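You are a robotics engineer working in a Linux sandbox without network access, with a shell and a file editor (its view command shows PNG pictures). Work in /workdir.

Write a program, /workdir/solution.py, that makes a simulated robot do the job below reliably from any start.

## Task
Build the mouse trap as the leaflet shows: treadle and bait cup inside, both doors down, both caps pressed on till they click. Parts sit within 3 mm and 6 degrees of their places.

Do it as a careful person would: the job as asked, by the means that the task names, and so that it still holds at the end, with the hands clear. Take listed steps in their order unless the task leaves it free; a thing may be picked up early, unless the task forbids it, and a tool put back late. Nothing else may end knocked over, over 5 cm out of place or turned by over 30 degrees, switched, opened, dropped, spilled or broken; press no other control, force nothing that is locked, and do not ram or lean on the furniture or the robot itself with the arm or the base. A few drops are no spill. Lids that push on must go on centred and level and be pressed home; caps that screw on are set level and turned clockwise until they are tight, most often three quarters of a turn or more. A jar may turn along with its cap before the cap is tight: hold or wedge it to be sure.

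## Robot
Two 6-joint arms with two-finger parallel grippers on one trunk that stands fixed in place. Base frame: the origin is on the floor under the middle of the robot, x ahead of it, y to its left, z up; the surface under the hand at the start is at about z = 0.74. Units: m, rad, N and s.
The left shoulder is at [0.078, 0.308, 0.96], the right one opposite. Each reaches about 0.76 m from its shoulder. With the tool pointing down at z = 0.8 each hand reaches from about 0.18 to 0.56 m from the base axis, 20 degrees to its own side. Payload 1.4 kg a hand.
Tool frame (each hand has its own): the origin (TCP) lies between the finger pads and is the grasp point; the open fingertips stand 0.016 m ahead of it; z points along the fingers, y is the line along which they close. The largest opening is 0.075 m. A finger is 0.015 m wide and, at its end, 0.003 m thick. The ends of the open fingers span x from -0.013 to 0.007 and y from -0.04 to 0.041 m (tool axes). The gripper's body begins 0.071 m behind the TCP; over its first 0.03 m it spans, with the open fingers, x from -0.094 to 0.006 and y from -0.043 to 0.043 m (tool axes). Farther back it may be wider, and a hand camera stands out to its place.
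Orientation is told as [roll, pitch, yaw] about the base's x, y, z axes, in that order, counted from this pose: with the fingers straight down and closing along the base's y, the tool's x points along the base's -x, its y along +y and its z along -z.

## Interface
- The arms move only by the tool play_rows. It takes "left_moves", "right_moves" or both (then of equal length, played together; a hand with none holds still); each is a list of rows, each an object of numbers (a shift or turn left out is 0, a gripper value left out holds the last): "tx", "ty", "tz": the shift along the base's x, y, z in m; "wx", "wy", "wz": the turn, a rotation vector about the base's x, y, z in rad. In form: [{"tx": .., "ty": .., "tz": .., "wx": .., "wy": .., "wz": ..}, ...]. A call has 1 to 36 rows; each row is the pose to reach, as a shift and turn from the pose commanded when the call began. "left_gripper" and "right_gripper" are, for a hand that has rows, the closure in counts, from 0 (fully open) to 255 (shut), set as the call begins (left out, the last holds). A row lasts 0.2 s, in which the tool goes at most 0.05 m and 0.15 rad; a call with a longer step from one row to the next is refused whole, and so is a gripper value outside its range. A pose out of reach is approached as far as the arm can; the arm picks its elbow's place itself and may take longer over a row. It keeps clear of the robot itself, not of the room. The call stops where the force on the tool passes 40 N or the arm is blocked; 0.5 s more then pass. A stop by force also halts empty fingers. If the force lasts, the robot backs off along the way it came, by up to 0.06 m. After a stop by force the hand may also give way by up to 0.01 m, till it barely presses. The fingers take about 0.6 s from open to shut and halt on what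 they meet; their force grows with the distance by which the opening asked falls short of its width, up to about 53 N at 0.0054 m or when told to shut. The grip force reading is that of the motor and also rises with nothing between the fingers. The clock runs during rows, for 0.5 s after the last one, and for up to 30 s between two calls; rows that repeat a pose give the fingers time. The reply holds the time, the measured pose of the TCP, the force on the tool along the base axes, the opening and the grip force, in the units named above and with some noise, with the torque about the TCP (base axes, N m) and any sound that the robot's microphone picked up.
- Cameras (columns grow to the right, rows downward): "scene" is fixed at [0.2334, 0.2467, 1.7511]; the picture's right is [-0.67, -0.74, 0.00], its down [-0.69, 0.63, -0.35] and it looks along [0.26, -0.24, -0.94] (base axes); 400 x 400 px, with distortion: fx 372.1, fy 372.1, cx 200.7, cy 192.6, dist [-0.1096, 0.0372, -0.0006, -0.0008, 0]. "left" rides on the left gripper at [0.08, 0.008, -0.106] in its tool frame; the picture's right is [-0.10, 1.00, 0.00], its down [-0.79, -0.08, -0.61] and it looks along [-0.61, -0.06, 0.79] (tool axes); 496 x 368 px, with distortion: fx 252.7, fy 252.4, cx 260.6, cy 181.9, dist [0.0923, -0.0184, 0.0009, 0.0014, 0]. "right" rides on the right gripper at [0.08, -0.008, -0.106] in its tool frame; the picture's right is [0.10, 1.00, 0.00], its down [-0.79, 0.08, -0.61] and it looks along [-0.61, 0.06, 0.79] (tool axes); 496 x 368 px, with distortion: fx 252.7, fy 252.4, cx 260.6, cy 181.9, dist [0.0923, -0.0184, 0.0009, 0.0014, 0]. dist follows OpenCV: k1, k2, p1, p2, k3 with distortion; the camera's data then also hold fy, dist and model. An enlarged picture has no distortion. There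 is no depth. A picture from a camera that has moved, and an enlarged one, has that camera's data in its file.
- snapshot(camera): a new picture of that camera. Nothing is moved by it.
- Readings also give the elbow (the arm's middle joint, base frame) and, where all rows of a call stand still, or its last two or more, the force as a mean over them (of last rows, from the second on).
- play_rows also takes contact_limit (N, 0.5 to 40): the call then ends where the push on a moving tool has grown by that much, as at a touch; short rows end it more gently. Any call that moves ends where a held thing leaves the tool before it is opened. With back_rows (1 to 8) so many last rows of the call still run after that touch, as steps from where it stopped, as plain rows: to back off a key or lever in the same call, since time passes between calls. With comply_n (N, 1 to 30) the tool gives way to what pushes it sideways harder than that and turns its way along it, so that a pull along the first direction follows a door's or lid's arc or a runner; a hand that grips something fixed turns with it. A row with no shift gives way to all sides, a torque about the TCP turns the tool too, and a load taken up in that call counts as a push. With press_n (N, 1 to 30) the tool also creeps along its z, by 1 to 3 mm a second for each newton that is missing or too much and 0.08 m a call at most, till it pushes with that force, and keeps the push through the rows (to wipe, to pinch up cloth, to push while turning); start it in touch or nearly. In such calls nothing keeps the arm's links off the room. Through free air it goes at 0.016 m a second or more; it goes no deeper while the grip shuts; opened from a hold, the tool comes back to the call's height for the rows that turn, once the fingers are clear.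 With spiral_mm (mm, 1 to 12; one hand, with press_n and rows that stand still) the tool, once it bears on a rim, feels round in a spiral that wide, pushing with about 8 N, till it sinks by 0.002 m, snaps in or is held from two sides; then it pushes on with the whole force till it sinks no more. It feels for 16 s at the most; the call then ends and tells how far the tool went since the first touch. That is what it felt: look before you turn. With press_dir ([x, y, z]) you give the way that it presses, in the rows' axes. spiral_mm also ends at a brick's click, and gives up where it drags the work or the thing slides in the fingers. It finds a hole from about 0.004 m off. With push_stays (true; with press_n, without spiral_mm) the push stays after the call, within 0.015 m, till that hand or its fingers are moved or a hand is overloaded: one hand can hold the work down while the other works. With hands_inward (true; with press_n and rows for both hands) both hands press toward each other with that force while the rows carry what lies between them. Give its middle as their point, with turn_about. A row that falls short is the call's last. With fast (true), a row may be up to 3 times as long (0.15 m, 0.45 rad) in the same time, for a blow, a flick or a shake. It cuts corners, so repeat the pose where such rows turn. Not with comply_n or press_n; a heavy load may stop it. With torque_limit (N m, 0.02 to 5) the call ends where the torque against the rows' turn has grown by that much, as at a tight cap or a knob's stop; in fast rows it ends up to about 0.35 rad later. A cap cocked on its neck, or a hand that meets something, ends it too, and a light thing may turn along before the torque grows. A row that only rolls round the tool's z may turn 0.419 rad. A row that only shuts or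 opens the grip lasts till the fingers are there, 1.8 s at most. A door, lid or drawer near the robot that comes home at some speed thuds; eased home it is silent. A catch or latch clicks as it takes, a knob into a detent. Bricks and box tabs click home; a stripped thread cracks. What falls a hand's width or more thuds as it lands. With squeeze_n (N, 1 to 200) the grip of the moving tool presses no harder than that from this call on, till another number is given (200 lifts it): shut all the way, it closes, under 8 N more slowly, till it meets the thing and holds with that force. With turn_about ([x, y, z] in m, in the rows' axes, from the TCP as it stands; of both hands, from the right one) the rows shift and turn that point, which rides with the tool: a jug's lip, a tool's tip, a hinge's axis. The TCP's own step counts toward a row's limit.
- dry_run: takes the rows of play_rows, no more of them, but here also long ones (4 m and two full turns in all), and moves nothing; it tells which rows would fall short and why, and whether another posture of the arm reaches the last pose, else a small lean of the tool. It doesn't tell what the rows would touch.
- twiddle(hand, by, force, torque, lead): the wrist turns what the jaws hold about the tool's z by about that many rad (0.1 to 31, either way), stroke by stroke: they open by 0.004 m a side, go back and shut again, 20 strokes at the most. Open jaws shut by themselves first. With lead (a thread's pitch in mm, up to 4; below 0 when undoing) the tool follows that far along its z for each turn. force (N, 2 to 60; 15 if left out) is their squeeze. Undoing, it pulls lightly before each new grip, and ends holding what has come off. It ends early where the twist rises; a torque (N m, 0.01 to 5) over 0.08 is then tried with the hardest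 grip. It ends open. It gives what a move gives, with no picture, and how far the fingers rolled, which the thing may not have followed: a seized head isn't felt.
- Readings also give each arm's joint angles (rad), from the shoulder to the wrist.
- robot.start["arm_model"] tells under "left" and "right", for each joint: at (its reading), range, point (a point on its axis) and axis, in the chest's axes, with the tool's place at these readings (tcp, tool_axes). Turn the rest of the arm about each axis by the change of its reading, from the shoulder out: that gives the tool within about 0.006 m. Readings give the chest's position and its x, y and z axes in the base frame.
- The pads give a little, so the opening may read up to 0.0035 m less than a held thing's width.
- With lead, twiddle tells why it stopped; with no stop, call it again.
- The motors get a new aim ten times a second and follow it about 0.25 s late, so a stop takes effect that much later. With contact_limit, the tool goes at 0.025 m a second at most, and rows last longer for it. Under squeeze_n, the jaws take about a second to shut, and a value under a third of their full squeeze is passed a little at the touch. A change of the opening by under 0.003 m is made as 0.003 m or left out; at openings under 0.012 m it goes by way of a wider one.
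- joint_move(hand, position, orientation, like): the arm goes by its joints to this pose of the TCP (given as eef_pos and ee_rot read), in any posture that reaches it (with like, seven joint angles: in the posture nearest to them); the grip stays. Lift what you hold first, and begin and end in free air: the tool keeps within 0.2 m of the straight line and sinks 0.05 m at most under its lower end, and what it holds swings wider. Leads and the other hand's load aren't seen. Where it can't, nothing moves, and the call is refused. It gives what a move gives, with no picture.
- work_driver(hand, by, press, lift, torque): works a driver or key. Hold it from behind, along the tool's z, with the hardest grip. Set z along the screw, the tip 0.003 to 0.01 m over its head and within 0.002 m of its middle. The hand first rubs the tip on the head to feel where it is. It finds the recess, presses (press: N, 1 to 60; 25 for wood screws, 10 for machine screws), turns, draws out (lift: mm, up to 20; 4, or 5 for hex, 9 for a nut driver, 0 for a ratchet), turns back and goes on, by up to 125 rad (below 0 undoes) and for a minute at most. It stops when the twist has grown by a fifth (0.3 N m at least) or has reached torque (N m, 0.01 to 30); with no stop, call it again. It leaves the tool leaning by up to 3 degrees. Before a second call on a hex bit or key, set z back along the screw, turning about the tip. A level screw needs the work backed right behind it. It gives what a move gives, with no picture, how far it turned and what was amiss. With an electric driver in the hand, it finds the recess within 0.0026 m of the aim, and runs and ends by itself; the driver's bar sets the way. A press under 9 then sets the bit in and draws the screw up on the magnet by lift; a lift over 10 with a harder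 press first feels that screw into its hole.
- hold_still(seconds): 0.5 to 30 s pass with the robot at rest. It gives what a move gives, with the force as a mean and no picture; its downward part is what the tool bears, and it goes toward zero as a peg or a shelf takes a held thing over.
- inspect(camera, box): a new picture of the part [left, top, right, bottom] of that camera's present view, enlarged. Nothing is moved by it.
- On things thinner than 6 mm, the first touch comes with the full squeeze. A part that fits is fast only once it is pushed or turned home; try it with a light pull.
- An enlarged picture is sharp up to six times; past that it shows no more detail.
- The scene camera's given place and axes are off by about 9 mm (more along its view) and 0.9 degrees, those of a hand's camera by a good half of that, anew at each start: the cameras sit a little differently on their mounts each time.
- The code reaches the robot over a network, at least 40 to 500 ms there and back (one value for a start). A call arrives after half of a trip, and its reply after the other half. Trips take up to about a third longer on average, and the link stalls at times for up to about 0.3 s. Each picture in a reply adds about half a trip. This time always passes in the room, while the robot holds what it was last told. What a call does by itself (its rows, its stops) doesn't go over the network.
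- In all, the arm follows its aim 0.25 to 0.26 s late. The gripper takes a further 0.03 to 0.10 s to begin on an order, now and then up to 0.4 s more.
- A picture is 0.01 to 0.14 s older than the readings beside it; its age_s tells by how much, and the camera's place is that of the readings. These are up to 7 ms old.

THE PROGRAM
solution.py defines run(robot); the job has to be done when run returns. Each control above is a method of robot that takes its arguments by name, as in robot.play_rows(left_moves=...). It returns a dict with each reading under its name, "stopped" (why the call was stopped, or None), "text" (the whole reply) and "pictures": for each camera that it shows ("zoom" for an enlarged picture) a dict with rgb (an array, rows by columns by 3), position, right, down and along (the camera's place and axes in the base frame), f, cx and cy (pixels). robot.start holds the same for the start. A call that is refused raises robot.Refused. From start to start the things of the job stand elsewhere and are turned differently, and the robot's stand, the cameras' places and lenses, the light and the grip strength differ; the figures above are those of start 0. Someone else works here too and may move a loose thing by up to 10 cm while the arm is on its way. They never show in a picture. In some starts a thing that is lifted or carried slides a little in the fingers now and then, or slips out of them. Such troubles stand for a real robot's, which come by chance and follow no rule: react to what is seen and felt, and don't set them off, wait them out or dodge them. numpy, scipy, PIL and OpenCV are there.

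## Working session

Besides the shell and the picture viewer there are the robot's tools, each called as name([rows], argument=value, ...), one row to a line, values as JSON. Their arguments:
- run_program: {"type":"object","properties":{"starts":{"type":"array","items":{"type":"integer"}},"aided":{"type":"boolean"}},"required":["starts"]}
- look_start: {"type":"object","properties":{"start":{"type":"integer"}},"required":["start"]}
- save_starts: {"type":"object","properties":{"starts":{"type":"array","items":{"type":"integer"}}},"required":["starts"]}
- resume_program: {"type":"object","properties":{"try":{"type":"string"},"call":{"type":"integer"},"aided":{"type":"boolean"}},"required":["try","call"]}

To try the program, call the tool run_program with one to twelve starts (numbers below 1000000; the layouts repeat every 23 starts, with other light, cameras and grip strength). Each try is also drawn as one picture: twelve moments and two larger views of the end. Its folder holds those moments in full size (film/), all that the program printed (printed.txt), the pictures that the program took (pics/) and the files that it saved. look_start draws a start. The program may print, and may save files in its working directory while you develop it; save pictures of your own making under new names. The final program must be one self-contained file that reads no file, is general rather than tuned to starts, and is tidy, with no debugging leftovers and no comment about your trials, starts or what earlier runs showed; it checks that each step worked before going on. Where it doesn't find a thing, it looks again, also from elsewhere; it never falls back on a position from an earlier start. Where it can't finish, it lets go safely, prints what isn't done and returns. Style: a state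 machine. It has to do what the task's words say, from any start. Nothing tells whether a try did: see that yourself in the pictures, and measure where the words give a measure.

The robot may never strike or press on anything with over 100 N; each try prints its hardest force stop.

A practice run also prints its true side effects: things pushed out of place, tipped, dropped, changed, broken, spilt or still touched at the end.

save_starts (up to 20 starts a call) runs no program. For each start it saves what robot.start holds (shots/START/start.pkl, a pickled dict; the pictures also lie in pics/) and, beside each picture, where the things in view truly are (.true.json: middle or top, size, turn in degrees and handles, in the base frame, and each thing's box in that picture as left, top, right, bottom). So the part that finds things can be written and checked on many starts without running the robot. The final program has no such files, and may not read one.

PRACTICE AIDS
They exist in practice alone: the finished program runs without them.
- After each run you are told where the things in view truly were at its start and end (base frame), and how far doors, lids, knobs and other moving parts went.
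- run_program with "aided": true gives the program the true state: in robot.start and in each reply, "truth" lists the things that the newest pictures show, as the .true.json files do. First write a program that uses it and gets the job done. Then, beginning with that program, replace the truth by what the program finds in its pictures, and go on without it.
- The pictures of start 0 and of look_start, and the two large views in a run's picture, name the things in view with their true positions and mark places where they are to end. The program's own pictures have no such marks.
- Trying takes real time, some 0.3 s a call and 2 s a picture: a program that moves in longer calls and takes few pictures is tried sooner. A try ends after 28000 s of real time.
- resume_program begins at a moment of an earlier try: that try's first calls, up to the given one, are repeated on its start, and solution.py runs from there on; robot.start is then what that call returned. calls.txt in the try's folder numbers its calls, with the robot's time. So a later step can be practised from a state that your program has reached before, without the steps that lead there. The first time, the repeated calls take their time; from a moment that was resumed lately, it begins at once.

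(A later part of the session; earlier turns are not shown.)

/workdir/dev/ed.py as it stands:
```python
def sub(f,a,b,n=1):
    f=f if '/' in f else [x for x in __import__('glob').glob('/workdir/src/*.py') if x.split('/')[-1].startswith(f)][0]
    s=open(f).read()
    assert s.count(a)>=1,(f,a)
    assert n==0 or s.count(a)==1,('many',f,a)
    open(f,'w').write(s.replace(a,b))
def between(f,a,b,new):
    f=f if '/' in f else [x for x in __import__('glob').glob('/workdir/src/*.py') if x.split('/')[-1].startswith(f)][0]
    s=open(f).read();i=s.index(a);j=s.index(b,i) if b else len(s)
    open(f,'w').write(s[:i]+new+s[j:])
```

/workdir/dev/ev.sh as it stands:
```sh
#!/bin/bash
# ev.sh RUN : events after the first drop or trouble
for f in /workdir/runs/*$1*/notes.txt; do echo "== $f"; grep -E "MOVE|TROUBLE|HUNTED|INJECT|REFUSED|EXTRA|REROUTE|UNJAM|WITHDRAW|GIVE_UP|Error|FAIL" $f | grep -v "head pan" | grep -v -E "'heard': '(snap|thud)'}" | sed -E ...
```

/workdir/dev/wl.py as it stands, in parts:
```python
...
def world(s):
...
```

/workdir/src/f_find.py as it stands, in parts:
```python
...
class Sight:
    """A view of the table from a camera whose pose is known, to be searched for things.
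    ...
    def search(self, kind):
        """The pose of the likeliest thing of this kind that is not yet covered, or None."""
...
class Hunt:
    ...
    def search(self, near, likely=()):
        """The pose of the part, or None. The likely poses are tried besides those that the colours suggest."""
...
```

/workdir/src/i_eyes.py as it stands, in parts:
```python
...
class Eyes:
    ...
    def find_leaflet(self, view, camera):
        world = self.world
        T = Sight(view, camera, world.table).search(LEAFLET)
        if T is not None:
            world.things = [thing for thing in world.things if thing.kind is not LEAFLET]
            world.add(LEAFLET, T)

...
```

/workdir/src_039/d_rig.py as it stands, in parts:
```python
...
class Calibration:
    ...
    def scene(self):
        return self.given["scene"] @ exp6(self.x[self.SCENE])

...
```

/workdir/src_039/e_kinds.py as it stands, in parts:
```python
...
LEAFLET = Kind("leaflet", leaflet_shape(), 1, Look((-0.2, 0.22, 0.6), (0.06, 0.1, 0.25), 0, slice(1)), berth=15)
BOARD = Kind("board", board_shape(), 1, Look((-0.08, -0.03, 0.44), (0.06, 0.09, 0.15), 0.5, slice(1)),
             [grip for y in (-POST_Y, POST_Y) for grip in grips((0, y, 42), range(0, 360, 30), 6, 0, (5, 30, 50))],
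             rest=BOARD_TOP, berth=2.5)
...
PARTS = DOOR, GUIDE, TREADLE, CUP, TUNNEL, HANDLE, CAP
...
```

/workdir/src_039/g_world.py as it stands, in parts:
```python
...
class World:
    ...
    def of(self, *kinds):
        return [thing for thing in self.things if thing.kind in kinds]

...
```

```bash
cd /workdir; cat src/i_eyes.py; cat src/f_find.py
```

```text
# ---------------------------------------------------------------- looking

FLUSH = belief(np.inf, (np.inf, np.inf, 0.25))


def best_of(matches):
    return max(matches, key=lambda match: match.quality * min(1, match.count / 12))


def track(views, shape, T, prior, screens, reach, widths=FINE):
    """The better of the fits from the expected pose and from the likeliest place within reach of it."""
    view = views[0]
    offset, _ = slide(view, shape, T, min(reach * view.f / max(apply(T, shape.middle)[2], 0.1), 150), screens,
                      2.0 if widths is FINE else 3.0)
    starts = [T] + [swung(view, shape, T, offset)] * bool(np.linalg.norm(offset) > 2)
    return best_of([fit(views, shape, start, prior, screens, widths, T) for start in starts])


def track_part(view, kind, T, prior, screens, reach):
    """Tracks a loose part, and makes sure that the fit is not one that only looks alike."""
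    if kind is TUNNEL:
        return Weave(view, kind.shape, T, screens).fit(T, prior, screens)
    match = track([view], kind.shape, T, prior, screens, reach)
    if kind is TREADLE and (other := fit([view], kind.shape, match.T @ HALF_TURN, prior, screens)).quality > match.quality + 0.03:
        return other
    return match


def refit_door(view, T, prior, screens):
    """A new fit for a door whose blank face does not end where pose T has its foot, or None.

    An edge behind the door is easily taken for its foot. The true one is the first change of colour down the face.
    """
    heights, side = np.arange(45, -15, -0.5) * MM, np.copysign(1.05 * MM, inv(T)[0, 3])
    uv = view.pixels(np.array([apply(T, [(side, y * MM, z) for y in range(-18, 19, 3)]) for z in heights]))
    pitch = np.linalg.norm(uv[2:] - uv[:-2], axis=2)
    if pitch.min() < 0.3 or not view.shows(uv[heights > -3 * MM]).all():
        return None
    face = sample(view.smooth(1.0), uv) @ (np.eye(3) - 0.27)
    slope = np.median(np.linalg.norm(face[2:] - face[:-2], axis=2) / pitch, axis=1)
    end = next((z for z, here, below in zip(heights[1:], slope, slope[1:]) if here > max(below, 0.145)), 0)
    miss = view.pixels(apply(T, end * Z)) - view.pixels(T[:3, 3])
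    if np.linalg.norm(miss) < 1.5:
        return None
    J = slopes(view, T, np.zeros((1, 3)), unit(miss)[None])[0]
    prior = prior + 30 * np.outer(J, J)
    return fit([view], DOOR.shape, T @ exp6(np.linalg.solve(prior, 30 * J * np.linalg.norm(miss))), prior, screens, FINE)


def flush(hold):
    """The hold of a guide whose broad faces lie flat on the pads. They tell its heading when it is seen from end on."""
    return hold @ turn(2, np.arctan(hold[1, 1] / hold[1, 0]))


class Eyes:
    """Keeps the world and the calibration in step with what the cameras show."""

    def __init__(self, robot, world, hands, calibration):
        self.robot, self.world, self.hands, self.calibration = robot, world, hands, calibration

    def sharp_view(self, camera):
        """All that a camera shows, enlarged, and the plain picture of it."""
        whole = self.robot.snapshot(camera=camera)["pictures"][camera]
        size = np.tile(whole["rgb"].shape[1::-1], 2)
        boxes = [(size * [x, y, x + 6, y + 6] // 16).tolist() for y in (0, 5, 10) for x in (0, 5, 10)]
        return stitched(whole, [self.robot.inspect(camera=camera, box=box)["pictures"]["zoom"] for box in boxes]), whole

    def scene_view(self):
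        (view, whole), camera = self.sharp_view("scene"), self.calibration.scene()
        self.world.table.take_in(View(whole), camera)
        view.blind |= silhouette(view, FRAME.shape.corners[:1], inv(camera))
        for hand in self.hands:
            blind_arm(view, camera, hand.name, hand.joints())
        return view, camera

    def hand_view(self, hand, sharp=False):
        view = self.sharp_view(hand.name)[0] if sharp else hand.picture()
        fingers = silhouette(view, gripper_shape(hand.width, False).corners, inv(hand.mount()))
        view.blind |= cv2.dilate(fingers, np.ones((11, 11)))
        return view, hand.camera()

    def screens(self, hand, *skip):
        """All that may hide something from the hand's camera."""
        back = inv(hand.camera())
        if hand.load:
            hand.load.T = hand.tool() @ hand.hold
        return [(gripper_shape(hand.width, False), inv(hand.mount()), MM)] + [
            (thing.shape, back @ thing.T, 0.5 * MM) for thing in self.world.things[1:] if thing not in skip]

    def find_leaflet(self, view, camera):
        world = self.world
        T = Sight(view, camera, world.table).search(LEAFLET)
        if T is not None:
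            world.things = [thing for thing in world.things if thing.kind is not LEAFLET]
            world.add(LEAFLET, T)

    def find_board(self, view, camera):
        """Finds the board, with all that is built on it, in a view from afar; tells whether it is found."""
        world, calibration, board = self.world, self.calibration, self.world.board
        kind = Kind("board", board.shape if board else BOARD.shape, 1, BOARD.look, rest=BOARD_TOP)
        T = Sight(view, camera, world.table, world.of(LEAFLET)).search(kind)
        if T is None:
            return False
        if board:
            T = min((T, T @ HALF_TURN), key=lambda T: gap(T, board.T)[1])
        if not board or gap(T, board.T)[0] > 8 * MM or gap(T, board.T)[1] > 4 * DEG:
            calibration.set_board(BOARD.levelled(T), 0.05)
            if np.allclose(camera, calibration.scene()):
                expected = calibration.expect(lambda: inv(calibration.scene()) @ calibration.board())
                calibration.absorb(expected, fit([view], kind.shape, expected[0], np.linalg.inv(expected[2])))
            world.board = board or world.add(BOARD, T)
            world.board.T = calibration.board()
        return True

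    def settle_flip(self, hand):
        """Makes sure from near by which end of the bare board is which."""
        board = self.world.board
        view, T = hand.picture(apply(board.T, board.shape.hull), 20), inv(hand.camera()) @ board.T
        same, flipped = (fit([view], board.shape, T @ R, belief(2, 1), self.screens(hand, board)) for R in (np.eye(4), HALF_TURN))
        if flipped.quality > same.quality + 0.03:
            board.T = board.T @ HALF_TURN
            self.calibration.set_board(board.T, 3 * MM)

    def audit(self, view, camera, things):
        """Forgets those of the things in whose place the bare table shows."""
        sight = Sight(view, camera, self.world.table, self.world.of(LEAFLET, BOARD))
        for thing in things:
            if sight.bare(thing):
                self.world.miss(thing)

    def take_stock(self, view, camera):
        """Searches a view for the parts that are missing."""
        world = self.world
        sight = Sight(view, camera, world.table, world.of(LEAFLET, BOARD, *PARTS) + world.ghosts)
        for kind in PARTS:
            while kind in world.missing() and (T := sight.search(kind)) is not None:
                sight.cover(kind.shape, world.add(kind, kind.levelled(T)).T)
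            for rack in world.of(RACK) if kind is DOOR else ():
                sight.cover(rack.shape, rack.T)

    def close_sight(self, hand, kind):
        """A sharp sight for finding a fallen part, which may lie on the board, next to its like."""
        world = self.world
        self.measure_board(hand, [hand.picture()])
        twins = [Thing(kind, world.board.T @ T) for seat, T in world.built.items() if seat.kind is kind]
        return Sight(*self.hand_view(hand, True), world.table, world.of(LEAFLET, *PARTS) + twins, [world.board])

    def measure_fingers(self, hand):
        """Learns from the fingers in the picture how the camera sits on the hand; tells whether they are seen."""
        shape = finger_outline(hand.width)
        view = hand.picture(apply(hand.tool(), shape.points), 30)
        expected = T, _, S = self.calibration.expect(lambda: inv(hand.mount()))
        starts = [shift(z=depth * MM) @ T for depth in (0, -6, 6, -12, 12, -18, 18)]
        starts = [glided(view, shape, start, slide(view, shape, start, 60)[0], Z) for start in starts]
        match = best_of([fit([view], shape, start, np.linalg.inv(S), (), (8, 5, 3, 2, 1.2, 1), T) for start in [T] + starts])
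        if match.quality > 0.65:
            self.calibration.absorb(expected, match)
        return match.quality > 0.65

    def expect_board(self, hand):
        return self.calibration.expect(lambda: inv(hand.camera()) @ self.calibration.board(), hand.name)

    def measure_board(self, hand, views, reach=0.01, learn=True):
        """The board's pose as the hand sees it, or None. Without learn the arm may be bent by a push."""
        board, screens = self.world.board, self.screens(hand, self.world.board)
        expected = T, _, S = self.expect_board(hand)
        slack = carried(inv(T) @ inv(hand.mount()))
        slack = 0 if learn else slack @ np.linalg.inv(belief(3, 0.7)) @ slack.T
        match = track(views, board.shape, T, np.linalg.inv(S + slack), screens, reach, FINE if reach < 0.02 else COARSE)
        if match.quality < GOOD_FIT or match.count < 30:
            return None
        seen = hand.camera() @ match.T
        if learn:
            surprise = log6(inv(T) @ match.T)
            if surprise @ np.linalg.solve(S, surprise) > 40:
                self.calibration.loosen_board(np.linalg.norm(surprise[:3]) + MM)
                expected = self.expect_board(hand)
                match = fit(views, board.shape, match.T, np.linalg.inv(expected[2]), screens, mean=T)
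            self.calibration.absorb(expected, match)
            board.T = self.calibration.board()
            seen = hand.camera() @ match.T
        return seen

    def measure_loose(self, hand, thing, reach=6 * MM):
        """The pose of a loose thing as the hand sees it from near by, or None. What is hidden keeps its last pose."""
        kind, view = thing.kind, hand.picture(apply(thing.T, thing.shape.hull), 25)
        if kind is BOARD:
            return self.measure_board(hand, [view])
        camera, screens = hand.camera(), self.screens(hand, thing)
        if len(outline(view, kind.shape, inv(camera) @ thing.T, screens)[0]) < 8:
            return thing.T
        match = track_part(view, kind, inv(camera) @ thing.T, loose(kind, thing.T, 4, 4), screens, reach)
        if match.quality < GOOD_FIT:
            return None
        self.world.move(thing, (kind.levelled if kind.stands(thing.T) else kind.at_rest)(camera @ match.T))
        return camera @ match.T

    def find_again(self, hand, thing):
        """Looks for a part in and round the place where it was last seen; tells whether it is found."""
        world, kind = self.world, thing.kind
        if not kind.stands(thing.T):
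            return self.measure_loose(hand, thing, 12 * MM) is not None
        view, camera = self.hand_view(hand)
        screens, back = self.screens(hand, thing, thing.stand), inv(camera)
        known = [one for one in world.of(LEAFLET, BOARD, *PARTS) if one is not thing]
        places = [thing.T, Sight(view, camera, world.table, known).search(kind)]
        matches = [track_part(view, kind, back @ T, loose(kind, kind.levelled(T), 5, 5), screens, 8 * MM)
                   for T in places if T is not None]
        matches[0].quality += 0.05
        match = best_of(matches)
        self.audit(view, camera, [one for one in world.near(thing.T) if one is not thing])
        if match.quality < GOOD_FIT:
            return False
        world.move(thing, kind.like(kind.levelled(camera @ match.T), thing.T))
        return self.measure_loose(hand, thing) is not None or gap(thing.T, places[0])[0] > 0.02

    def measure_held(self, hand, free=True):
        """Measures how the thing sits in the fingers, in free air or not, and whether it has slid; returns the picture."""
        thing, mount = hand.load, hand.mount()
        view = hand.picture(apply(hand.tool() @ hand.hold, thing.shape.hull), 40)
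        screens, (mean, prior) = self.screens(hand, thing), hand.held
        widths = FINE[2:] if thing.quality else FINE
        match = fit([view], thing.shape, inv(mount) @ hand.hold, prior, screens, widths, inv(mount) @ mean)
        if thing.kind is GUIDE and abs(hand.hold[1, 0]) > 0.99:
            other = fit([view], thing.shape, inv(mount) @ flush(hand.hold), prior + FLUSH, screens, widths, inv(mount) @ flush(mean))
            match = other if other.quality > match.quality - 0.03 else match
        if match.quality < max(GOOD_FIT + 0.1, (thing.quality or 0.72) - 0.06):
            wide = in_fingers(hand.hold, 6, 12)
            slips = [PAD @ exp6([x * MM, 0, z * MM, 0, angle * DEG, 0]) @ inv(PAD) @ hand.hold
                     for x, z in ((0, 0), (0, 4), (0, 8), (4, 2), (-4, 2)) for angle in (0, -7, 7, -16, 16, -28, 28)]
            other = max((fit([view], thing.shape, inv(mount) @ T, wide, screens, (8, 5, 3, 1.5, 1)) for T in slips),
                        key=lambda other: other.quality ** 2 * other.count)
            if other.quality > max(GOOD_FIT, match.quality + 0.1, match.quality * match.count / (other.count or 1)):
                match = other
                hand.trust(mount @ match.T, 1.2, 1.5)
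        if free and thing.kind is DOOR and abs(hand.hold[1, 1]) > 0.9:
            other = refit_door(view, match.T, in_fingers(hand.hold, 2, 6), screens)
            if other and other.quality > GOOD_FIT:
                match = other
                hand.trust(mount @ match.T, 0.5, 0.4)
        if match.quality > 0.3:
            hand.hold = mount @ match.T
            if not thing.quality:
                hand.trust(hand.hold, 0.5, 0.4)
        thing.quality = match.quality
        return view

    def sees_seated(self, hand, seat, local):
        """Whether the hand's camera shows that a part sits in the seat, turned as in pose local."""
        board, kind, rest = self.world.board, seat.kind, self.world.assembly(seat)
        views = [hand.picture(apply(board.T @ local, kind.shape.hull), 40), hand.picture()]
        before, board.shape = board.shape, joined([(rest, np.eye(4)), (kind.shape, local)])
        seen, board.shape = self.measure_board(hand, views), before
        if seen is None:
            return False
        T, prior = inv(hand.camera()) @ seen, belief(1.5, (1, 1, 0.5 if kind.round else 2))
        match = track(views[:1], kind.shape, T @ local, prior, self.screens(hand, board) + [(rest, T, 0)], 5 * MM)
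        return match.quality > GOOD_FIT and seat.takes(inv(T) @ match.T)


# ---------------------------------------------------------------- finding things

GOOD_FIT = 0.45
FINE, COARSE = (5, 3.5, 2.5, 1.5, 1), (12, 10, 8, 6, 4, 2.5, 1.5, 1)
WOOD_SPREAD, WHITE = np.float32([0.06, 0.065, 0.28]), np.float32([-0.24, 0.27, 0.75])


def commonest_brown(colours):
    colours = colours[::len(colours) // 4000 + 1]
    trials = colours[::len(colours) // 80 + 1]
    alike = np.linalg.norm((trials[:, None] - colours) / WOOD_SPREAD, axis=2) < 1.2
< truncated lines 274-311 >
... slack=1.5):
    """Prior for a thing at world pose T that may be elsewhere on the table, but hardly above it or tilted."""
    upright = carried(pose(T[:3, :3]))
    return upright.T @ belief((mm, mm, slack), (0.4 * slack, 0.4 * slack, degrees)) @ upright


def loose(kind, T, mm, degrees):
    """Prior for a loose part that was last seen at world pose T."""
    spin = 0.5 if kind.round else degrees
    return on_table(T, mm, spin) if kind.stands(T) else belief(0.6 * mm, (degrees, degrees, spin))


class Sight:
    """A view of the table from a camera whose pose is known, to be searched for things.

    The known things are left out of the search. The bases are searched, but not taken for the table.
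    over marks the pixels that may show something on the table, and upon those with the table behind them.
    rough tells that the camera's pose may be off by some degrees.
    """

    def __init__(self, view, camera, table, known=(), bases=(), rough=False):
        self.view, self.camera, self.back, self.table, self.rough = view, camera, inv(camera), table, rough
        self.covered, self.screens, self.maps = view.blind.copy(), [], {}
        for thing in known:
            self.cover(thing.shape, thing.T)
        uv = np.dstack(np.meshgrid(*(np.arange(0, n, 4) for n in view.size)))
        ground = self.ground(uv, TABLE_Z)
        taken = sum((silhouette(view, base.shape.corners, self.back @ base.T) for base in bases), self.covered)
        top = (np.minimum(*table.inside(ground)) > 0) & (taken[::4, ::4] == 0)
        self.wood = commonest_brown(view.tints(1.0)[::4, ::4][top]) if top.sum() > 50 else None
        self.scale = view.f / np.median(apply(self.back, ground[top])[:, 2]) if top.any() else view.f
        over = [np.minimum(*table.inside(self.ground(uv, TABLE_Z + z))) > -0.02 for z in (0, 0.09)]
        self.over, self.upon = (cv2.resize(np.uint8(mask), view.size.tolist(), interpolation=cv2.INTER_NEAREST)
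                                for mask in (over[0] | over[1], np.minimum(*table.inside(ground)) > -0.003))

    def ground(self, uv, z):
        """Where the rays of these pixels come down to height z."""
        rays = self.view.rays(uv) @ self.camera[:3, :3].T
        return self.camera[:3, 3] + rays * (z - self.camera[2, 3]) / np.minimum(rays[..., 2:], -1e-3)

    def cover(self, shape, T):
        self.covered |= cv2.dilate(silhouette(self.view, shape.corners, self.back @ T), np.ones((3, 3)))
        self.screens.append((shape, self.back @ T, 0.5 * MM))

    def evidence(self, kind, gloss):
        """For each pixel: near 1 for the kind's colour, near -1 for the table's, 0 where something covers it."""
        if (kind, gloss) not in self.maps:
            colours = self.view.tints(round(2.5 * MM * self.scale) + 1 if kind is TUNNEL else 1.0) - self.wood
            off, shine = ((colour - kind.look.colour) / kind.look.spread for colour in (colours, WHITE))
            if gloss:
                off -= np.clip(cv2.transform(off, shine[None]) / (shine @ shine), 0, gloss)[..., None] * shine
            own, wood = (np.exp(-0.5 * cv2.transform(d * d, np.ones((1, 3)))) for d in (off, colours / WOOD_SPREAD))
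            self.maps[kind, gloss] = (own - wood - 0.004) / (own + wood + 0.012) * (kind is LEAFLET or self.over)
        return self.maps[kind, gloss] * (1 - self.covered)

    def shade(self, kind, T, evidence, reach):
        """Slides the kind's coloured patch over the evidence; returns its best score and the pose there."""
        C = apply(self.back @ T, np.vstack(kind.patch))
        uv = self.view.pixels(C)
        if C[:, 2].min() < 0.03 or np.ptp(uv, axis=0).max() > 2 * self.view.size[0]:
            return 0.0, T
        step = int(np.ptp(uv, axis=0).max() / 60) + 1
        low, size = uv.min(0).astype(int) - 3 * step, (np.ptp(uv, axis=0).astype(int) // step + 7) * step
        reach = (int(reach) // step + 1) * step
        mask, around = (cv2.resize(np.float32(image), None, fx=1 / step, fy=1 / step, interpolation=cv2.INTER_AREA)
                        for image in (silhouette(self.view, kind.patch, self.back @ T, low, size),
                                      window(evidence, low - reach, low + size + reach)))
        rim = cv2.dilate(mask, np.ones((7, 7))) - cv2.dilate(mask, np.ones((3, 3)))
        score = (cv2.matchTemplate(around, mask / (mask.sum() + 1), cv2.TM_CCORR)
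                 - cv2.matchTemplate(np.maximum(around, 0), 0.7 * rim / (rim.sum() + 1), cv2.TM_CCORR))
        _, best, _, at = cv2.minMaxLoc(score)
        return best, self.moved(T, apply(self.camera, C.mean(0)), step * np.array(at) - reach)

    def moved(self, T, point, offset):
        """Pose T slid over the table so that a point of it moves by offset in the picture."""
        return shift(*(self.ground(self.view.pixels(apply(self.back, point)) + offset, point[2]) - point)) @ T

    def spots(self, kind, evidence):
        """Patches of the kind's colour, first those of its size with the table all round: where they lie, and their extent."""
        corners, found = np.vstack(kind.patch), []
        _, labels, stats, centres = cv2.connectedComponentsWithStats(cv2.dilate(np.uint8(evidence > 0.4), np.ones((3, 3))))
        for label, ((x, y, w, h, area), centre) in enumerate(zip(stats, centres)):
            if area < 25 or not label:
                continue
            place = self.ground(centre, kind.rest + corners[:, 2].mean())
            full = np.sort(np.ptp(corners, axis=0))[1:].prod() * (self.view.f / apply(self.back, place)[2]) ** 2
            if min(self.table.inside(place)) > -0.04 and area > 0.08 * full:
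                box = np.s_[max(y - 6, 0):y + h + 6, max(x - 6, 0):x + w + 6]
                inner, outer = (cv2.dilate(np.uint8(labels[box] == label), np.ones((size, size))) for size in (5, 13))
                mass, ringed = np.maximum(evidence[box], 0)[inner > 0].sum(), np.mean(evidence[box][outer > inner] < -0.6)
                found.append((min(mass / full, 1) / max(area / full / 3, 1) * (0.1 + ringed ** 2), place, max(w, h)))
        return [spot[1:] for spot in sorted(found, key=lambda spot: -spot[0])[:6]]

    def judge(self, kind, T, evidence):
        """Lays the kind's edges on the picture near pose T; returns how well edges and colour agree, and the pose."""
        view, shape = self.view, kind.shape
        offset, _ = slide(view, shape, self.back @ T, (3 * MM + 0.04 * shape.size) * self.scale + 2, self.screens, 1.5)
        T = self.moved(T, apply(T, shape.points.mean(0)), offset)
        prior = on_table(T, 15, 8, 12) if self.rough else on_table(T, 5, 1 if kind.round else 6)
        match = fit([view], shape, self.back @ T, prior, self.screens, (8, 6, 5) * self.rough + (4, 2.5, 1.5))
        T = self.camera @ match.T
        colour = self.shade(kind, T, evidence, 0)[0]
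        front, walls = self.table.inside(T[:3, 3])
        return (match.quality * min(1, match.count / 12) + 0.5 * colour) * (colour > 0.1 and front > -0.005 and walls > 0.035), T

    def guesses(self, kind, place, extent, evidence):
        """The poses in which the kind's patch covers a spot best."""
        yaws = [0] if kind.round else np.arange(0, 360 / kind.folds, 10) * DEG
        if kind is LEAFLET:
            yaws = yaw_of(self.table.T) + np.arange(-130, -40, 10) * DEG
        reach, middle = max(extent / 2, 0.3 * kind.shape.size * self.scale), np.vstack(kind.patch).mean(0)
        tried = [self.shade(kind, flat(*place[:2], kind.rest, yaw) @ shift(*-middle[:2]), evidence, reach)
                 for yaw in yaws]
        scores = np.array([score for score, _ in tried])
        peaks = (scores >= np.maximum(np.roll(scores, 1), np.roll(scores, -1))) & (scores > max(0.08, scores.max() / 2))
        return [self.shade(kind, tried[k][1], evidence, reach / 3)[1] for k in np.argsort(-scores) if peaks[k]][:4]

    def bare(self, thing):
        """Whether the bare table shows where this thing should be."""
        kind = thing.kind
        if self.wood is None or not kind.stands(thing.T):
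            return False
        evidence, T = self.evidence(kind, kind.look.gloss), thing.T
        return self.shade(kind, T, evidence, 0)[0] < -0.5 and self.shade(kind, T, evidence, 8 * MM * self.scale)[0] < 0

    def search(self, kind):
        """The pose of the likeliest thing of this kind that is not yet covered, or None."""
        best = 0.76, None
        for gloss in sorted({0, kind.look.gloss}) if self.wood is not None else ():
            evidence = self.evidence(kind, gloss)
            for place, extent in self.spots(kind, evidence):
                judged = [self.judge(kind, T, evidence) for T in self.guesses(kind, place, extent, evidence)]
                best = max([best] + judged, key=lambda one: one[0])
                if best[0] > 1.0:
                    return best[1]
        return best[1]


def attitudes(kind):
    """Turns in which a fallen thing may lie: on each of the largest faces round it, or leaning in any way."""
    if kind.round:
        ups = turn(1, np.arange(0, 181, 15) * DEG)[:, :3, 2]
    else:
        hull = ConvexHull(kind.shape.hull)
        a, b, c = np.moveaxis(hull.points[hull.simplices], 1, 0)
        height, angle = np.linspace(-0.98, 0.98, 56), np.arange(56) * 2.4
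        ups = []
        for up in [Z, *-hull.equations[np.argsort(-np.linalg.norm(np.cross(b - a, c - a), axis=1))[:20], :3],
                   *np.c_[np.cos(angle), np.sin(angle), np.tan(np.arcsin(height))] * np.sqrt(1 - height ** 2)[:, None]]:
            if all((kind.turns[:, :3, :3] @ up @ other).max() < 0.985 for other in ups):
                ups.append(up)
    step = np.clip(0.02 / kind.shape.size, 12 * DEG, 20 * DEG)
    return [turn(2, yaw) @ pose(Rotation.align_vectors([Z], [up])[0].as_matrix())
            for up in ups for yaw in np.arange(0, 2 * np.pi, step)]


class Hunt:
    """Searches several close sights at once for a part that may lie in any way, on the table or on the board."""

    def __init__(self, kind, sights, things):
        self.kind, self.sights, self.middle = kind, sights, np.vstack(kind.patch).mean(0)
        self.evidence = [(sight.evidence(kind, 0) + sight.evidence(kind, kind.look.gloss)) * np.float32(0.15 + 0.35 * sight.upon)
                         for sight in sights]
        self.views = [sight.view.placed(sight.camera) for sight in sights]
        self.screens = [(thing.shape, thing.T, 0.5 * MM) for thing in things]
        self.scale = np.mean([sight.scale for sight in sights])

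    def spots(self, near):
        """Points over the table round near at which two sights or more show the kind's colour, and none the table."""
        grid = np.mgrid[-0.16:0.16:0.004, -0.16:0.16:0.004, 0.004:0.11:0.004].T.reshape(-1, 80, 3) + [*near[:2], TABLE_Z]
        size, slack = np.linalg.norm(np.ptp(np.vstack(self.kind.patch), axis=0)), int(7 * MM * self.scale) + 1
        seen = np.array([sample(cv2.dilate(evidence, np.ones((slack, slack))), uv) * sight.view.shows(uv)
                         for sight, evidence in zip(self.sights, self.evidence)
                         for uv in [sight.view.pixels(apply(sight.back, grid))]])
        votes = np.sort(np.maximum(seen, 0) ** 2, axis=0)[:-1].sum(0) * (seen.min(0) > -0.8)
        votes *= np.minimum(*self.sights[0].table.inside(grid)) > -0.01
        votes, grid = votes.ravel(), grid.reshape(-1, 3)
        while (blurred := gaussian_filter(votes.reshape(-1, 80, 80), 0.2 * size / 0.004, mode="constant")).max() > 0.005:
            close = np.linalg.norm(grid - grid[np.argmax(blurred)], axis=1) < 0.7 * size
            spot = np.average(grid[close], axis=0, weights=votes[close] + 1e-9)
            votes[np.linalg.norm(grid - spot, axis=1) < 0.6 * size + 0.015] = 0
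            yield spot

    def shaded(self, T, reach):
        """How well the kind's patch can cover its colour within reach of pose T, and the pose at which it does."""
        spot, A, b, total = apply(T, self.middle), 0.02 * np.eye(3), np.zeros(3), 0
        for sight, evidence in zip(self.sights, self.evidence):
            score, moved = sight.shade(self.kind, T, evidence, reach * self.scale)
            point = apply(moved, self.middle)
            ray = unit(point - sight.camera[:3, 3])
            across = max(score, 0) * (np.eye(3) - np.outer(ray, ray))
            A, b, total = A + across, b + across @ (point - spot), total + score
        T = shift(*np.linalg.solve(A, b)) @ T
        return total / len(self.sights), max(T, laid(self.kind.shape, T), key=lambda T: T[2, 3])

    def promise(self, T):
        return np.mean([slide(view, self.kind.shape, T, 4 * MM * self.scale, self.screens, 3.0)[1] for view in self.views])

    def judged(self, T):
        """The merit of the fit that begins at pose T, its quality and its pose."""
        kind, shape = self.kind, self.kind.shape
        prior = belief(8, (15, 15, 0.5 if kind.round else 15))
        for widths in (16, 11, 8), (6, 4, 3):
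            T = fit(self.views, shape, T, prior, self.screens, widths).T
        matches = [fit([view], shape, T, belief(1.2, 1), self.screens, FINE[1:]) for view in self.views]
        count, agree = np.sum([(match.count, match.count * match.quality) for match in matches], axis=0)
        colour = self.shaded(T, 0)[0]
        likely = colour > 0.1 and count > 30 and lowest(shape, T) > TABLE_Z - 5 * MM - 0.04 * shape.size
        return likely * (agree - 0.35 * count) * (0.5 + colour), agree / max(count, 1), T

    def search(self, near, likely=()):
        """The pose of the part, or None. The likely poses are tried besides those that the colours suggest."""
        best = max([(0, 0, None)] + [self.judged(T) for T in likely], key=lambda one: one[0])
        needed = min(1500 * self.kind.shape.size, 100)
        for spot in islice(self.spots(near), 5):
            tried = [self.shaded(shift(*spot) @ R @ shift(*-self.middle), 0.25 * self.kind.shape.size)
                     for R in attitudes(self.kind)]
            tried = sorted(tried, key=lambda one: -one[0])[:len(tried) if self.kind is DOOR else 300]
            tried = sorted(tried, key=lambda one: -one[0] - 2 * self.promise(one[1]))[:40]
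            best = max([best] + [self.judged(T) for _, T in tried], key=lambda one: one[0])
            if best[0] > 1.5 * needed and best[1] > GOOD_FIT + 0.2:
                break
        return best[2] if best[0] > needed and best[1] > GOOD_FIT + 0.05 else None


def blind_arm(view, camera, name, q):
    """Marks where an arm stands in another camera's view."""
    gripper = silhouette(view, gripper_shape(OPEN).corners, inv(camera) @ forward(name, q))
    view.blind |= cv2.dilate(gripper, np.ones((15, 15)))
    for centre, radius in zip(apply(inv(camera), balls(name, q)), RADII[:ARM_BALLS]):
        if centre[2] > radius:
            size = radius * view.f * np.linalg.norm(centre) / centre[2] ** 2
            cv2.circle(view.blind, np.rint(view.pixels(centre)).astype(int).tolist(), int(size), 1, -1)
```

```bash
cd /workdir; sed -n 8,56p src/f_find.py; grep -n "LEAFLET" src/*.py | grep -v "world.of(" | head; grep -n "find_board\|take_stock" dev/trace.py; cat dev/build.sh
```

```text
def commonest_brown(colours):
    colours = colours[::len(colours) // 4000 + 1]
    trials = colours[::len(colours) // 80 + 1]
    alike = np.linalg.norm((trials[:, None] - colours) / WOOD_SPREAD, axis=2) < 1.2
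    best = np.argmax(alike.sum(1) * np.clip(trials[:, 0] / 0.15, 0.05, 1))
    return np.median(colours[np.linalg.norm((colours - trials[best]) / WOOD_SPREAD, axis=1) < 2], axis=0)


class Table:
    """The rectangle round all of the table top that was seen. Its own x points away from the robot."""

    def __init__(self):
        self.start_anew()

    def start_anew(self):
        self.cells = np.zeros((0, 2), np.float32)

    def take_in(self, view, camera):
        x, y = np.mgrid[0:1.2:0.005, -1:1:0.005]
        points = apply(inv(camera), np.dstack([x, y, np.full(x.shape, TABLE_Z)]))
        uv = view.pixels(points)
        colours, seen = sample(view.tints(1.0), uv), view.shows(uv) & (points[..., 2] > 0)
        wood = commonest_brown(colours[seen & (x > 0.25) & (np.hypot(x, y) < 0.8)])
        top = np.uint8(seen & (np.linalg.norm((colours - wood) / WOOD_SPREAD, axis=2) < 2.8))
        top = cv2.morphologyEx(top, cv2.MORPH_OPEN, np.ones((7, 7)))
        _, labels, stats, _ = cv2.connectedComponentsWithStats(cv2.dilate(top, np.ones((9, 9))))
        self.include(np.dstack([x, y])[(labels == 1 + np.argmax(stats[1:, 4])) & (top > 0)])

    def include(self, cells):
        self.cells = cv2.convexHull(np.float32(np.vstack([self.cells, cells])))[:, 0]
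        yaws = np.arange(-90, 90) * DEG
        spans = np.ptp(self.cells @ [np.cos(yaws), np.sin(yaws)], axis=0)
        self.T = turn(2, yaws[np.argmin(spans * np.roll(spans, 90) + 0.01 * spans)])
        self.low, self.high = (self.cells @ self.T[:2, :2]).min(0), (self.cells @ self.T[:2, :2]).max(0)

    def inside(self, points):
        """How far points lie within the front edge, and within the other three, where walls stand."""
        u, v = np.moveaxis(points[..., :2] @ self.T[:2, :2], -1, 0)
        return u - self.low[0], np.minimum(self.high[0] - u, np.minimum(v - self.low[1], self.high[1] - v))


def on_table(T, mm, degrees, slack=1.5):
    """Prior for a thing at world pose T that may be elsewhere on the table, but hardly above it or tilted."""
    upright = carried(pose(T[:3, :3]))
    return upright.T @ belief((mm, mm, slack), (0.4 * slack, 0.4 * slack, degrees)) @ upright


src/e_kinds.py:136:LEAFLET = Kind("leaflet", leaflet_shape(), 1, Look((-0.2, 0.22, 0.6), (0.06, 0.1, 0.25), 0, slice(1)), berth=15)
src/e_kinds.py:180:LEAFLET_STEPS = ([Seat(TREADLE, (FORK_X - AXLE_X, 0, 0), 12.5), Seat(CUP, (RING_X, 0, 0), 10.5)]
src/e_kinds.py:186:TRAP = Kind("trap", joined([(BOARD.shape, np.eye(4))] + [(seat.kind.shape, seat.T) for seat in LEAFLET_STEPS]), berth=8)
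src/f_find.py:103:            self.maps[kind, gloss] = (own - wood - 0.004) / (own + wood + 0.012) * (kind is LEAFLET or self.over)
src/f_find.py:159:        if kind is LEAFLET:
src/g_world.py:43:        return [seat for seat in LEAFLET_STEPS if seat not in self.built]
src/i_eyes.py:94:        T = Sight(view, camera, world.table).search(LEAFLET)
src/i_eyes.py:96:            world.things = [thing for thing in world.things if thing.kind is not LEAFLET]
src/i_eyes.py:97:            world.add(LEAFLET, T)
49:_wrap(Eyes, 'find_board', lambda s, r, *a: note(' scene board', r and _truth(s.robot, BOARD, s.world.board.T)))
50:_wrap(Eyes, 'take_stock', lambda s, r, *a: note(' stock', [t.kind.name + _truth(s.robot, t.kind, t.T) for t in s.world.of(*PARTS)], 'missing', [k.name for k in s.world.missing()]))
#!/bin/bash
# build.sh final | dev | <experiment file>
cd /workdir
case "$1" in
 final) cat src/*.py > solution.py;;
 dev) cat src/*.py dev/hook.py dev/trace.py > solution.py;;
 drop) (cat src/*.py dev/hook.py dev/trace.py dev/inject.py; echo "_KINDS='$2'.split(','); _COUNT=$3; _SALT=${4:-0}; _STATES='${5:-carry,set_down}'.split(','); _CHANCE=0.6") > solution.py;;
 *) cat src/*.py "$1" dev/hook.py > solution.py;;
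esac
python -c "import ast;ast.parse(open('solution.py').read())" && wc -l solution.py
```

```bash
cd /workdir; cat src/g_world.py; sed -n '/def viewpoints/,/^    def [a-z]*(/p' src/h_plan.py
```

```text
# ---------------------------------------------------------------- what stands where

SAFE_Z, ELBOW_ROOM = TABLE_Z + 0.11, 0.025
TUCKED = np.array([0, -0.15, 1.75, 1.2, 0, 0])
BARE_HAND = [(gripper_shape(OPEN), np.eye(4))]


def resting(heading):
    return np.r_[heading, REST[1:]]


def clears_table(gripper, T):
    """Whether the fingers are above the table, and the rest of the hand well above it."""
    return lowest(gripper, T) > TABLE_Z + MM and apply(T, np.vstack(gripper.corners[-4:]))[:, 2].min() > TABLE_Z + 0.008


def arms_gap(name, q, other, other_q):
    distances = np.linalg.norm(balls(name, q)[..., None, :] - balls(other, other_q), axis=-1)
    return (distances - RADII - RADII[:, None]).min()


class World:
    """The table and all that is known to stand on it.

    built maps each filled seat to its part's pose on the board, whose shape takes the part in. lost are parts that
    may have fallen, at their last known poses. missed are sightings that proved false, and ghosts did so twice.
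    tight tells that the hands may come closer to things than usual.
    """

    def __init__(self):
        self.table, self.frame, self.board, self.tight = Table(), Thing(FRAME, np.eye(4)), None, False
        self.things, self.built, self.lost, self.missed, self.ghosts = [self.frame], {}, [], [], []

    def of(self, *kinds):
        return [thing for thing in self.things if thing.kind in kinds]

    def near(self, T):
        return [part for part in self.of(*PARTS) if np.linalg.norm(part.T[:2, 3] - T[:2, 3]) < 0.16]

    def open_seats(self):
        return [seat for seat in LEAFLET_STEPS if seat not in self.built]

    def missing(self):
        """The kinds of the parts that are still needed and not found, once for each part."""
        wanted = [seat.kind for seat in self.open_seats()]
        return [kind for kind in PARTS for _ in range(wanted.count(kind) - len(self.of(kind)))]

    def add(self, kind, T):
        thing = Thing(kind, T)
        self.things.append(thing)
        if kind is DOOR and kind.stands(T):
            thing.stand = self.add(RACK, T)
        return thing

    def move(self, thing, T):
        for one in filter(None, (thing, thing.stand)):
            one.T = T

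    def forget(self, thing):
        self.things = [one for one in self.things if one not in (thing, thing.stand)]

    def lose(self, thing):
        self.forget(thing)
        self.lost.append(thing)

    def miss(self, thing):
        """Takes in that a part is not where it was seen."""
        if not thing.kind.stands(thing.T):
            return self.lose(thing)
        self.forget(thing)
        again = any(one.kind is thing.kind and gap(one.T, thing.T)[0] < 0.015 for one in self.missed)
        (self.ghosts if again else self.missed).append(thing)

    def presume_fallen(self):
        """Takes the missing parts for fallen ones, each near the place where one like it was last missed."""
        self.ghosts = []
        for kind in self.missing():
            last = [thing for thing in self.missed if thing.kind is kind][-1:]
            self.missed = [thing for thing in self.missed if thing not in last]
            self.lost += last or [Thing(kind, None)]

    def assembly(self, without=None):
        parts = [(seat.kind.shape, T) for seat, T in self.built.items() if seat is not without]
        return joined([(BOARD.shape, np.eye(4))] + parts)

    def build_in(self, seat, local):
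        self.built[seat] = seat.kind.like(seat.T, local)
        self.board.shape = self.assembly()

    def reopen(self, seat):
        self.lose(Thing(seat.kind, self.board.T @ self.built.pop(seat)))
        self.board.shape = self.assembly()

    def by_frame(self, shape, T, distance=0.07):
        return not apart(shape, T, self.frame.shape, self.frame.T, distance)

    def berth(self, thing):
        return thing.kind.berth / (2 if self.tight else 1)

    def in_way(self, name, q, bodies, skip=(), margin=0.0, wall=0.02):
        """The things that the arm at q comes too near to. bodies are (shape, pose in the tool frame), gripper first.

        The table and the walls count as the robot's frame, which cannot be moved either.
        """
        tool, centres, radii = forward(name, q), balls(name, q)[:ARM_BALLS], RADII[:ARM_BALLS] + margin
        bodies = [(shape, tool @ at) for shape, at in bodies]
        corners = np.vstack([apply(T, shape.hull) for shape, T in bodies])
        if (corners[:, 2].min() < TABLE_Z + margin or apply(tool, bodies[0][0].corners[-1])[:, 2].min() < TABLE_Z + 0.008
                or self.table.inside(corners)[1].min() < wall + margin or (self.table.inside(centres)[1] < radii + wall / 2).any()):
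            return [self.frame]
        things = [thing for thing in self.things if thing not in skip]
        middles = np.array([thing.T[:3, :3] @ thing.shape.middle + thing.T[:3, 3] for thing in things])[:, None]
        reach = np.array([thing.shape.size / 2 + thing.kind.berth + margin for thing in things])
        by_hand = np.linalg.norm(middles - corners, axis=2).min(1) < reach + 0.05
        by_arm = (np.linalg.norm(middles - centres, axis=2) - radii).min(1) < reach
        return [thing for thing, hand_near, arm_near in zip(things, by_hand, by_arm) if (
            hand_near and not all(apart(*body, thing.shape, thing.T, margin + self.berth(thing)) for body in bodies)
            or arm_near and thing is not self.frame and (thing.shape.distance(apply(inv(thing.T), centres)) < radii).any())]

    def grazed(self, thing, T, poses):
        """The things that a load comes too near to when it goes from pose T through these poses."""
        for other in self.things:
            berth = self.berth(other) + 3 * MM
            if other not in (thing, thing.stand) and not all(apart(thing.shape, P, other.shape, other.T, berth) for P in poses):
                if (apart(thing.shape, T, other.shape, other.T, berth)
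                        or not all(apart(thing.shape, P, other.shape, other.T, -MM) for P in poses)):
                    yield other

    def parking(self, name):
        """The posture in which an arm waits: drawn in, and turned as far outward as the walls allow."""
        postures = map(resting, np.linspace(-0.7, 0.5, 7))
        return next((q for q in postures if not self.in_way(name, q, BARE_HAND, margin=0.025)), resting(0))

    def route(self, hand, start, goal, other):
        """Joint angles to pass on a clear way from start to goal, or None."""
        name, bodies = hand.name, hand.bodies()
        skip, floor = [hand.load], SAFE_Z + 0.04 if self.missing() else SAFE_Z - 0.025
        ends = forward(name, np.array([start, goal]))
        floor = min([floor] + [lowest(shape, T @ at) - 0.005 for shape, at in bodies for T in ends])
        close = set(self.in_way(name, start, bodies, skip))
        elbow_room = min(ELBOW_ROOM, arms_gap(name, start, other.name, other.joints()) - 3 * MM)

        def clear(q, margin):
            T = forward(name, q)
            gone, left = np.linalg.norm(T[:3, 3] - ends[:, :3, 3], axis=1)
            hit = set(self.in_way(name, q, bodies, skip, min(margin, 0.2 * min(gone, left) - 0.003), 0.012))
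            return (min(lowest(shape, T @ at) for shape, at in bodies) > floor and not (hit - close if gone < 0.06 else hit)
                    and arms_gap(name, q, other.name, other.joints()) > elbow_room)

        raised = [inverse(name, shift(z=z) @ ends) for z in (0.025, 0.06)]
        tucked = [[q + np.r_[inward, share * (TUCKED - q)[1:4], 0, 0] for q in (start, goal)]
                  for inward in (0, 0.25) for share in (0.1, 0.2, 0.4, 0.7, 1)]
        ways = [[*via, goal] for via in [[]] + [via for via in raised if hand.allows(via).all()] + tucked]
        for margin in 0.016, 0.002:
            for way in ways:
                if all(clear(q, margin) for a, b in zip([start] + way, way)
                       for q in np.linspace(a, b, int((np.abs(b - a) * [2, 2, 2, 1, 1, 0.6]).max() / 0.1) + 2)[1:]):
                    return way
        return None

    def lowered(self, hand, way):
        """The same way with the load only just above what stands under it, so that it cannot fall far."""
        tools, bodies = forward(hand.name, np.array(hand.steps(way, 0.02, hand.joints()))), hand.bodies()
        floors = tools[:, 2, 3].copy()
        for k, T in enumerate(tools[1:-1], 1):
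            for q in inverse(hand.name, np.array([shift(z=-depth) @ T for depth in np.arange(0.01, 0.2, 0.01)])):
                if not hand.allows(q) or self.in_way(hand.name, q, bodies, [hand.load], 0.014):
                    break
                floors[k] -= 0.01
        rows = np.arange(len(tools))
        ramps = floors - 0.02 * np.maximum(np.abs(rows[:, None] - rows) - 1, 0)
        tools[:, 2, 3] = np.minimum(tools[:, 2, 3], ramps.max(1))
        return inverse(hand.name, tools)

    def on_board(self, thing):
        return not apart(thing.shape, thing.T, TRAP.shape, self.board.T, 2 * MM)

    def room(self, shape, poses, others):
        """How far a shape at each of these poses stays from the others and from the table's edges, seen from above."""
        cell, corner = 0.004, np.array([-0.1, -1.0])
        cells = np.dstack(np.mgrid[:325, :500]) * cell + corner
        free = np.uint8(np.minimum(*self.table.inside(cells)) > 0.01)
        for other in others:
            for corners in other.shape.corners:
                ij = np.int32(np.rint((apply(other.T, corners)[:, :2] - corner) / cell))
                cv2.fillConvexPoly(free, cv2.convexHull(ij[:, ::-1].copy()), 0)
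        distance = cv2.distanceTransform(free, cv2.DIST_L2, 5) * cell
        counts = ((shape.high - shape.low) / 0.02).astype(int) + 2
        points = np.stack(np.meshgrid(*map(np.linspace, shape.low, shape.high, counts))).reshape(3, -1)
        ij = np.rint((poses[:, :2, :3] @ points + poses[:, :2, 3:] - corner[:, None]) / cell).astype(int)
        return distance[ij[:, 0].clip(0, 324), ij[:, 1].clip(0, 499)].min(1)
    def viewpoints(self, hand, points, count, other):
        """Postures in which the hand's camera sees the points above the fingers, near by and unlike each other."""
        q = np.random.default_rng(0).uniform((-0.8, -0.6, 0.9, -0.3, 1.0, -1.6), (1.5, 1.2, 2.6, 1.4, 2.15, 1.6), (40000, 6))
        tools = forward(hand.name, q)
        cameras = tools @ hand.mount()
        C = (points - cameras[:, None, :3, 3]) @ cameras[:, :3, :3]
        uv = hand.lens.pixels(C)
        good = (hand.lens.shows(uv, 25).all(1) & (uv[..., 1].mean(1) < hand.lens.centre[1] - 25)
                & (tools[:, 2, 3] > SAFE_Z + 0.08) & (tools[:, 2, 2] < -0.6))
        q, distance, novelty = q[good], np.linalg.norm(C[good].mean(1), axis=1), np.full(good.sum(), 1.5)
        while count and np.isfinite(novelty).any():
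            k = np.argmax(novelty - 3 * distance)
            novelty[k] = -np.inf
            if (not self.world.in_way(hand.name, q[k], BARE_HAND, margin=0.05)
                    and self.world.route(hand, hand.joints(), q[k], other) is not None):
                yield q[k]
                count, novelty = count - 1, np.minimum(novelty, np.linalg.norm((q - q[k]) * [1.5, 1, 1, 1, 1.5, 0.6], axis=1))

    def spots(self, yaws):
```

```bash
cd /workdir/dev; cat > e1.py <<'EOF'
from ed import *
sub('i_', '''        T = Sight(view, camera, world.table, world.of(LEAFLET)).search(kind)
        if T is None:
            return False
''', '''        by_hand = not np.allclose(camera, calibration.scene())
        T = Sight(view, camera, world.table, world.of(LEAFLET), rough=by_hand).search(kind)
        if T is None:
            return False
''')
sub('i_', '''            if np.allclose(camera, calibration.scene()):
''', '''            if not by_hand:
''')
sub('i_', '''        world = self.world
        sight = Sight(view, camera, world.table, world.of(LEAFLET, BOARD, *PARTS) + world.ghosts)
''', '''        world = self.world
        if not world.of(LEAFLET):
            self.find_leaflet(view, camera)
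        sight = Sight(view, camera, world.table, world.of(LEAFLET, BOARD, *PARTS) + world.ghosts)
''')
EOF
PYTHONPATH=. python e1.py; cd ..; dev/build.sh dev; sed -n '/def leaflet_shape/,/^def /p' src/e_kinds.py
```

```text
3218 solution.py
```

run_program(starts=[139])

```text
start 139: the program ran to its end; ended at 1268 s after 786 calls; force stops 0; side effects: none; picture: runs/040_start139/film.png
truly, at the start (base frame, m): trap board middle [0.51, 0.072, 0.784], turned 82.0 degrees; trap treadle middle [0.628, 0.241, 0.754], turned 59.0 degrees; bait cup middle [0.503, 0.384, 0.752], turned 97.0 degrees; mesh tunnel middle [0.597, 0.373, 0.77], turned 109.0 degrees; carrying handle middle [0.374, -0.022, 0.759], turned -36.0 degrees; door guide middle [0.39, 0.364, 0.779], turned -103.0 degrees; drop door middle [0.56, -0.251, 0.797], turned -90.0 degrees; door guide middle [0.426, 0.259, 0.779], turned -94.0 degrees; drop door middle [0.56, -0.307, 0.797], turned -90.0 degrees; push cap middle [0.494, -0.17, 0.748], turned -111.0 degrees; push cap middle [0.433, -0.18, 0.748], turned -10.0 degrees
truly, at the end (base frame, m): trap board middle [0.413, -0.029, 0.784], turned 97.0 degrees; trap treadle middle [0.416, -0.052, 0.768], turned 97.0 degrees; bait cup middle [0.408, 0.009, 0.766], turned 44.0 degrees; mesh tunnel middle [0.413, -0.029, 0.784], turned 97.0 degrees; carrying handle middle [0.413, -0.03, 0.833], turned -84.0 degrees; door guide middle [0.404, 0.049, 0.793], turned -83.0 degrees; drop door middle [0.421, -0.108, 0.805], turned -83.0 degrees; door guide middle [0.422, -0.108, 0.793], turned -83.0 degrees; drop door middle [0.405, 0.049, 0.805], turned -83.0 degrees; push cap middle [0.456, -0.024, 0.827], turned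 -103.0 degrees; push cap middle [0.37, -0.035, 0.827], turned -3.0 degrees
There is no way to fetch the cap.
There is no way to fetch the cap.
There is no way to fetch the cap.
There is no way to fetch the cap.
The trap is built.
calls 786 cpu 180
```

```bash
cd /workdir; ls runs | tail -3; cd dev; ./ev.sh 040 | tail -20; grep -n "no way\|> plan\|stock" ../runs/040_start139/notes.txt | cut -c1-260 | tail -40
```

```text
039_start171
039_start194
040_start139
== /workdir/runs/040_start139/notes.txt
29:[58 110s]  stock ['door', 'guide', 'guide', 'treadle', 'cup', 'handle'] missing ['door', 'tunnel', 'cap', 'cap']
30:[58 110s]  stock ['door', 'guide', 'guide', 'treadle', 'cup', 'handle', 'tunnel', 'cap'] missing ['door', 'cap']
31:[58 110s]  stock ['door', 'guide', 'guide', 'treadle', 'cup', 'handle', 'tunnel', 'cap'] missing ['door', 'cap']
32:[58 110s]  stock ['door', 'guide', 'guide', 'treadle', 'cup', 'handle', 'tunnel', 'cap', 'door'] missing ['cap']
33:[58 110s]  stock ['door', 'guide', 'guide', 'treadle', 'cup', 'handle', 'tunnel', 'cap', 'door', 'cap'] missing []
523:[676 1092s]  stock [] missing ['cap']
524:[676 1092s]  stock ['cap'] missing []
530:[686 1107s]  stock [] missing ['cap']
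531:[686 1107s]  stock [] missing ['cap']
532:[686 1107s]  stock [] missing ['cap']
533:[686 1107s]  stock [] missing ['cap']
534:[686 1107s]  stock [] missing ['cap']
535:[689 1116s]  stock ['cap'] missing []
541:[700 1134s]  stock [] missing ['cap']
542:[700 1134s]  stock ['cap'] missing []
548:[710 1149s]  stock [] missing ['cap']
549:[710 1149s]  stock [] missing ['cap']
550:[710 1149s]  stock [] missing ['cap']
551:[710 1149s]  stock [] missing ['cap']
552:[710 1149s]  stock [] missing ['cap']
553:[713 1158s]  stock [] missing ['cap']
554:[715 1161s]  stock [] missing ['cap']
555:[717 1166s]  stock [] missing ['cap']
556:[719 1169s]  stock [] missing ['cap']
557:[722 1177s]  stock ['cap'] missing []
```

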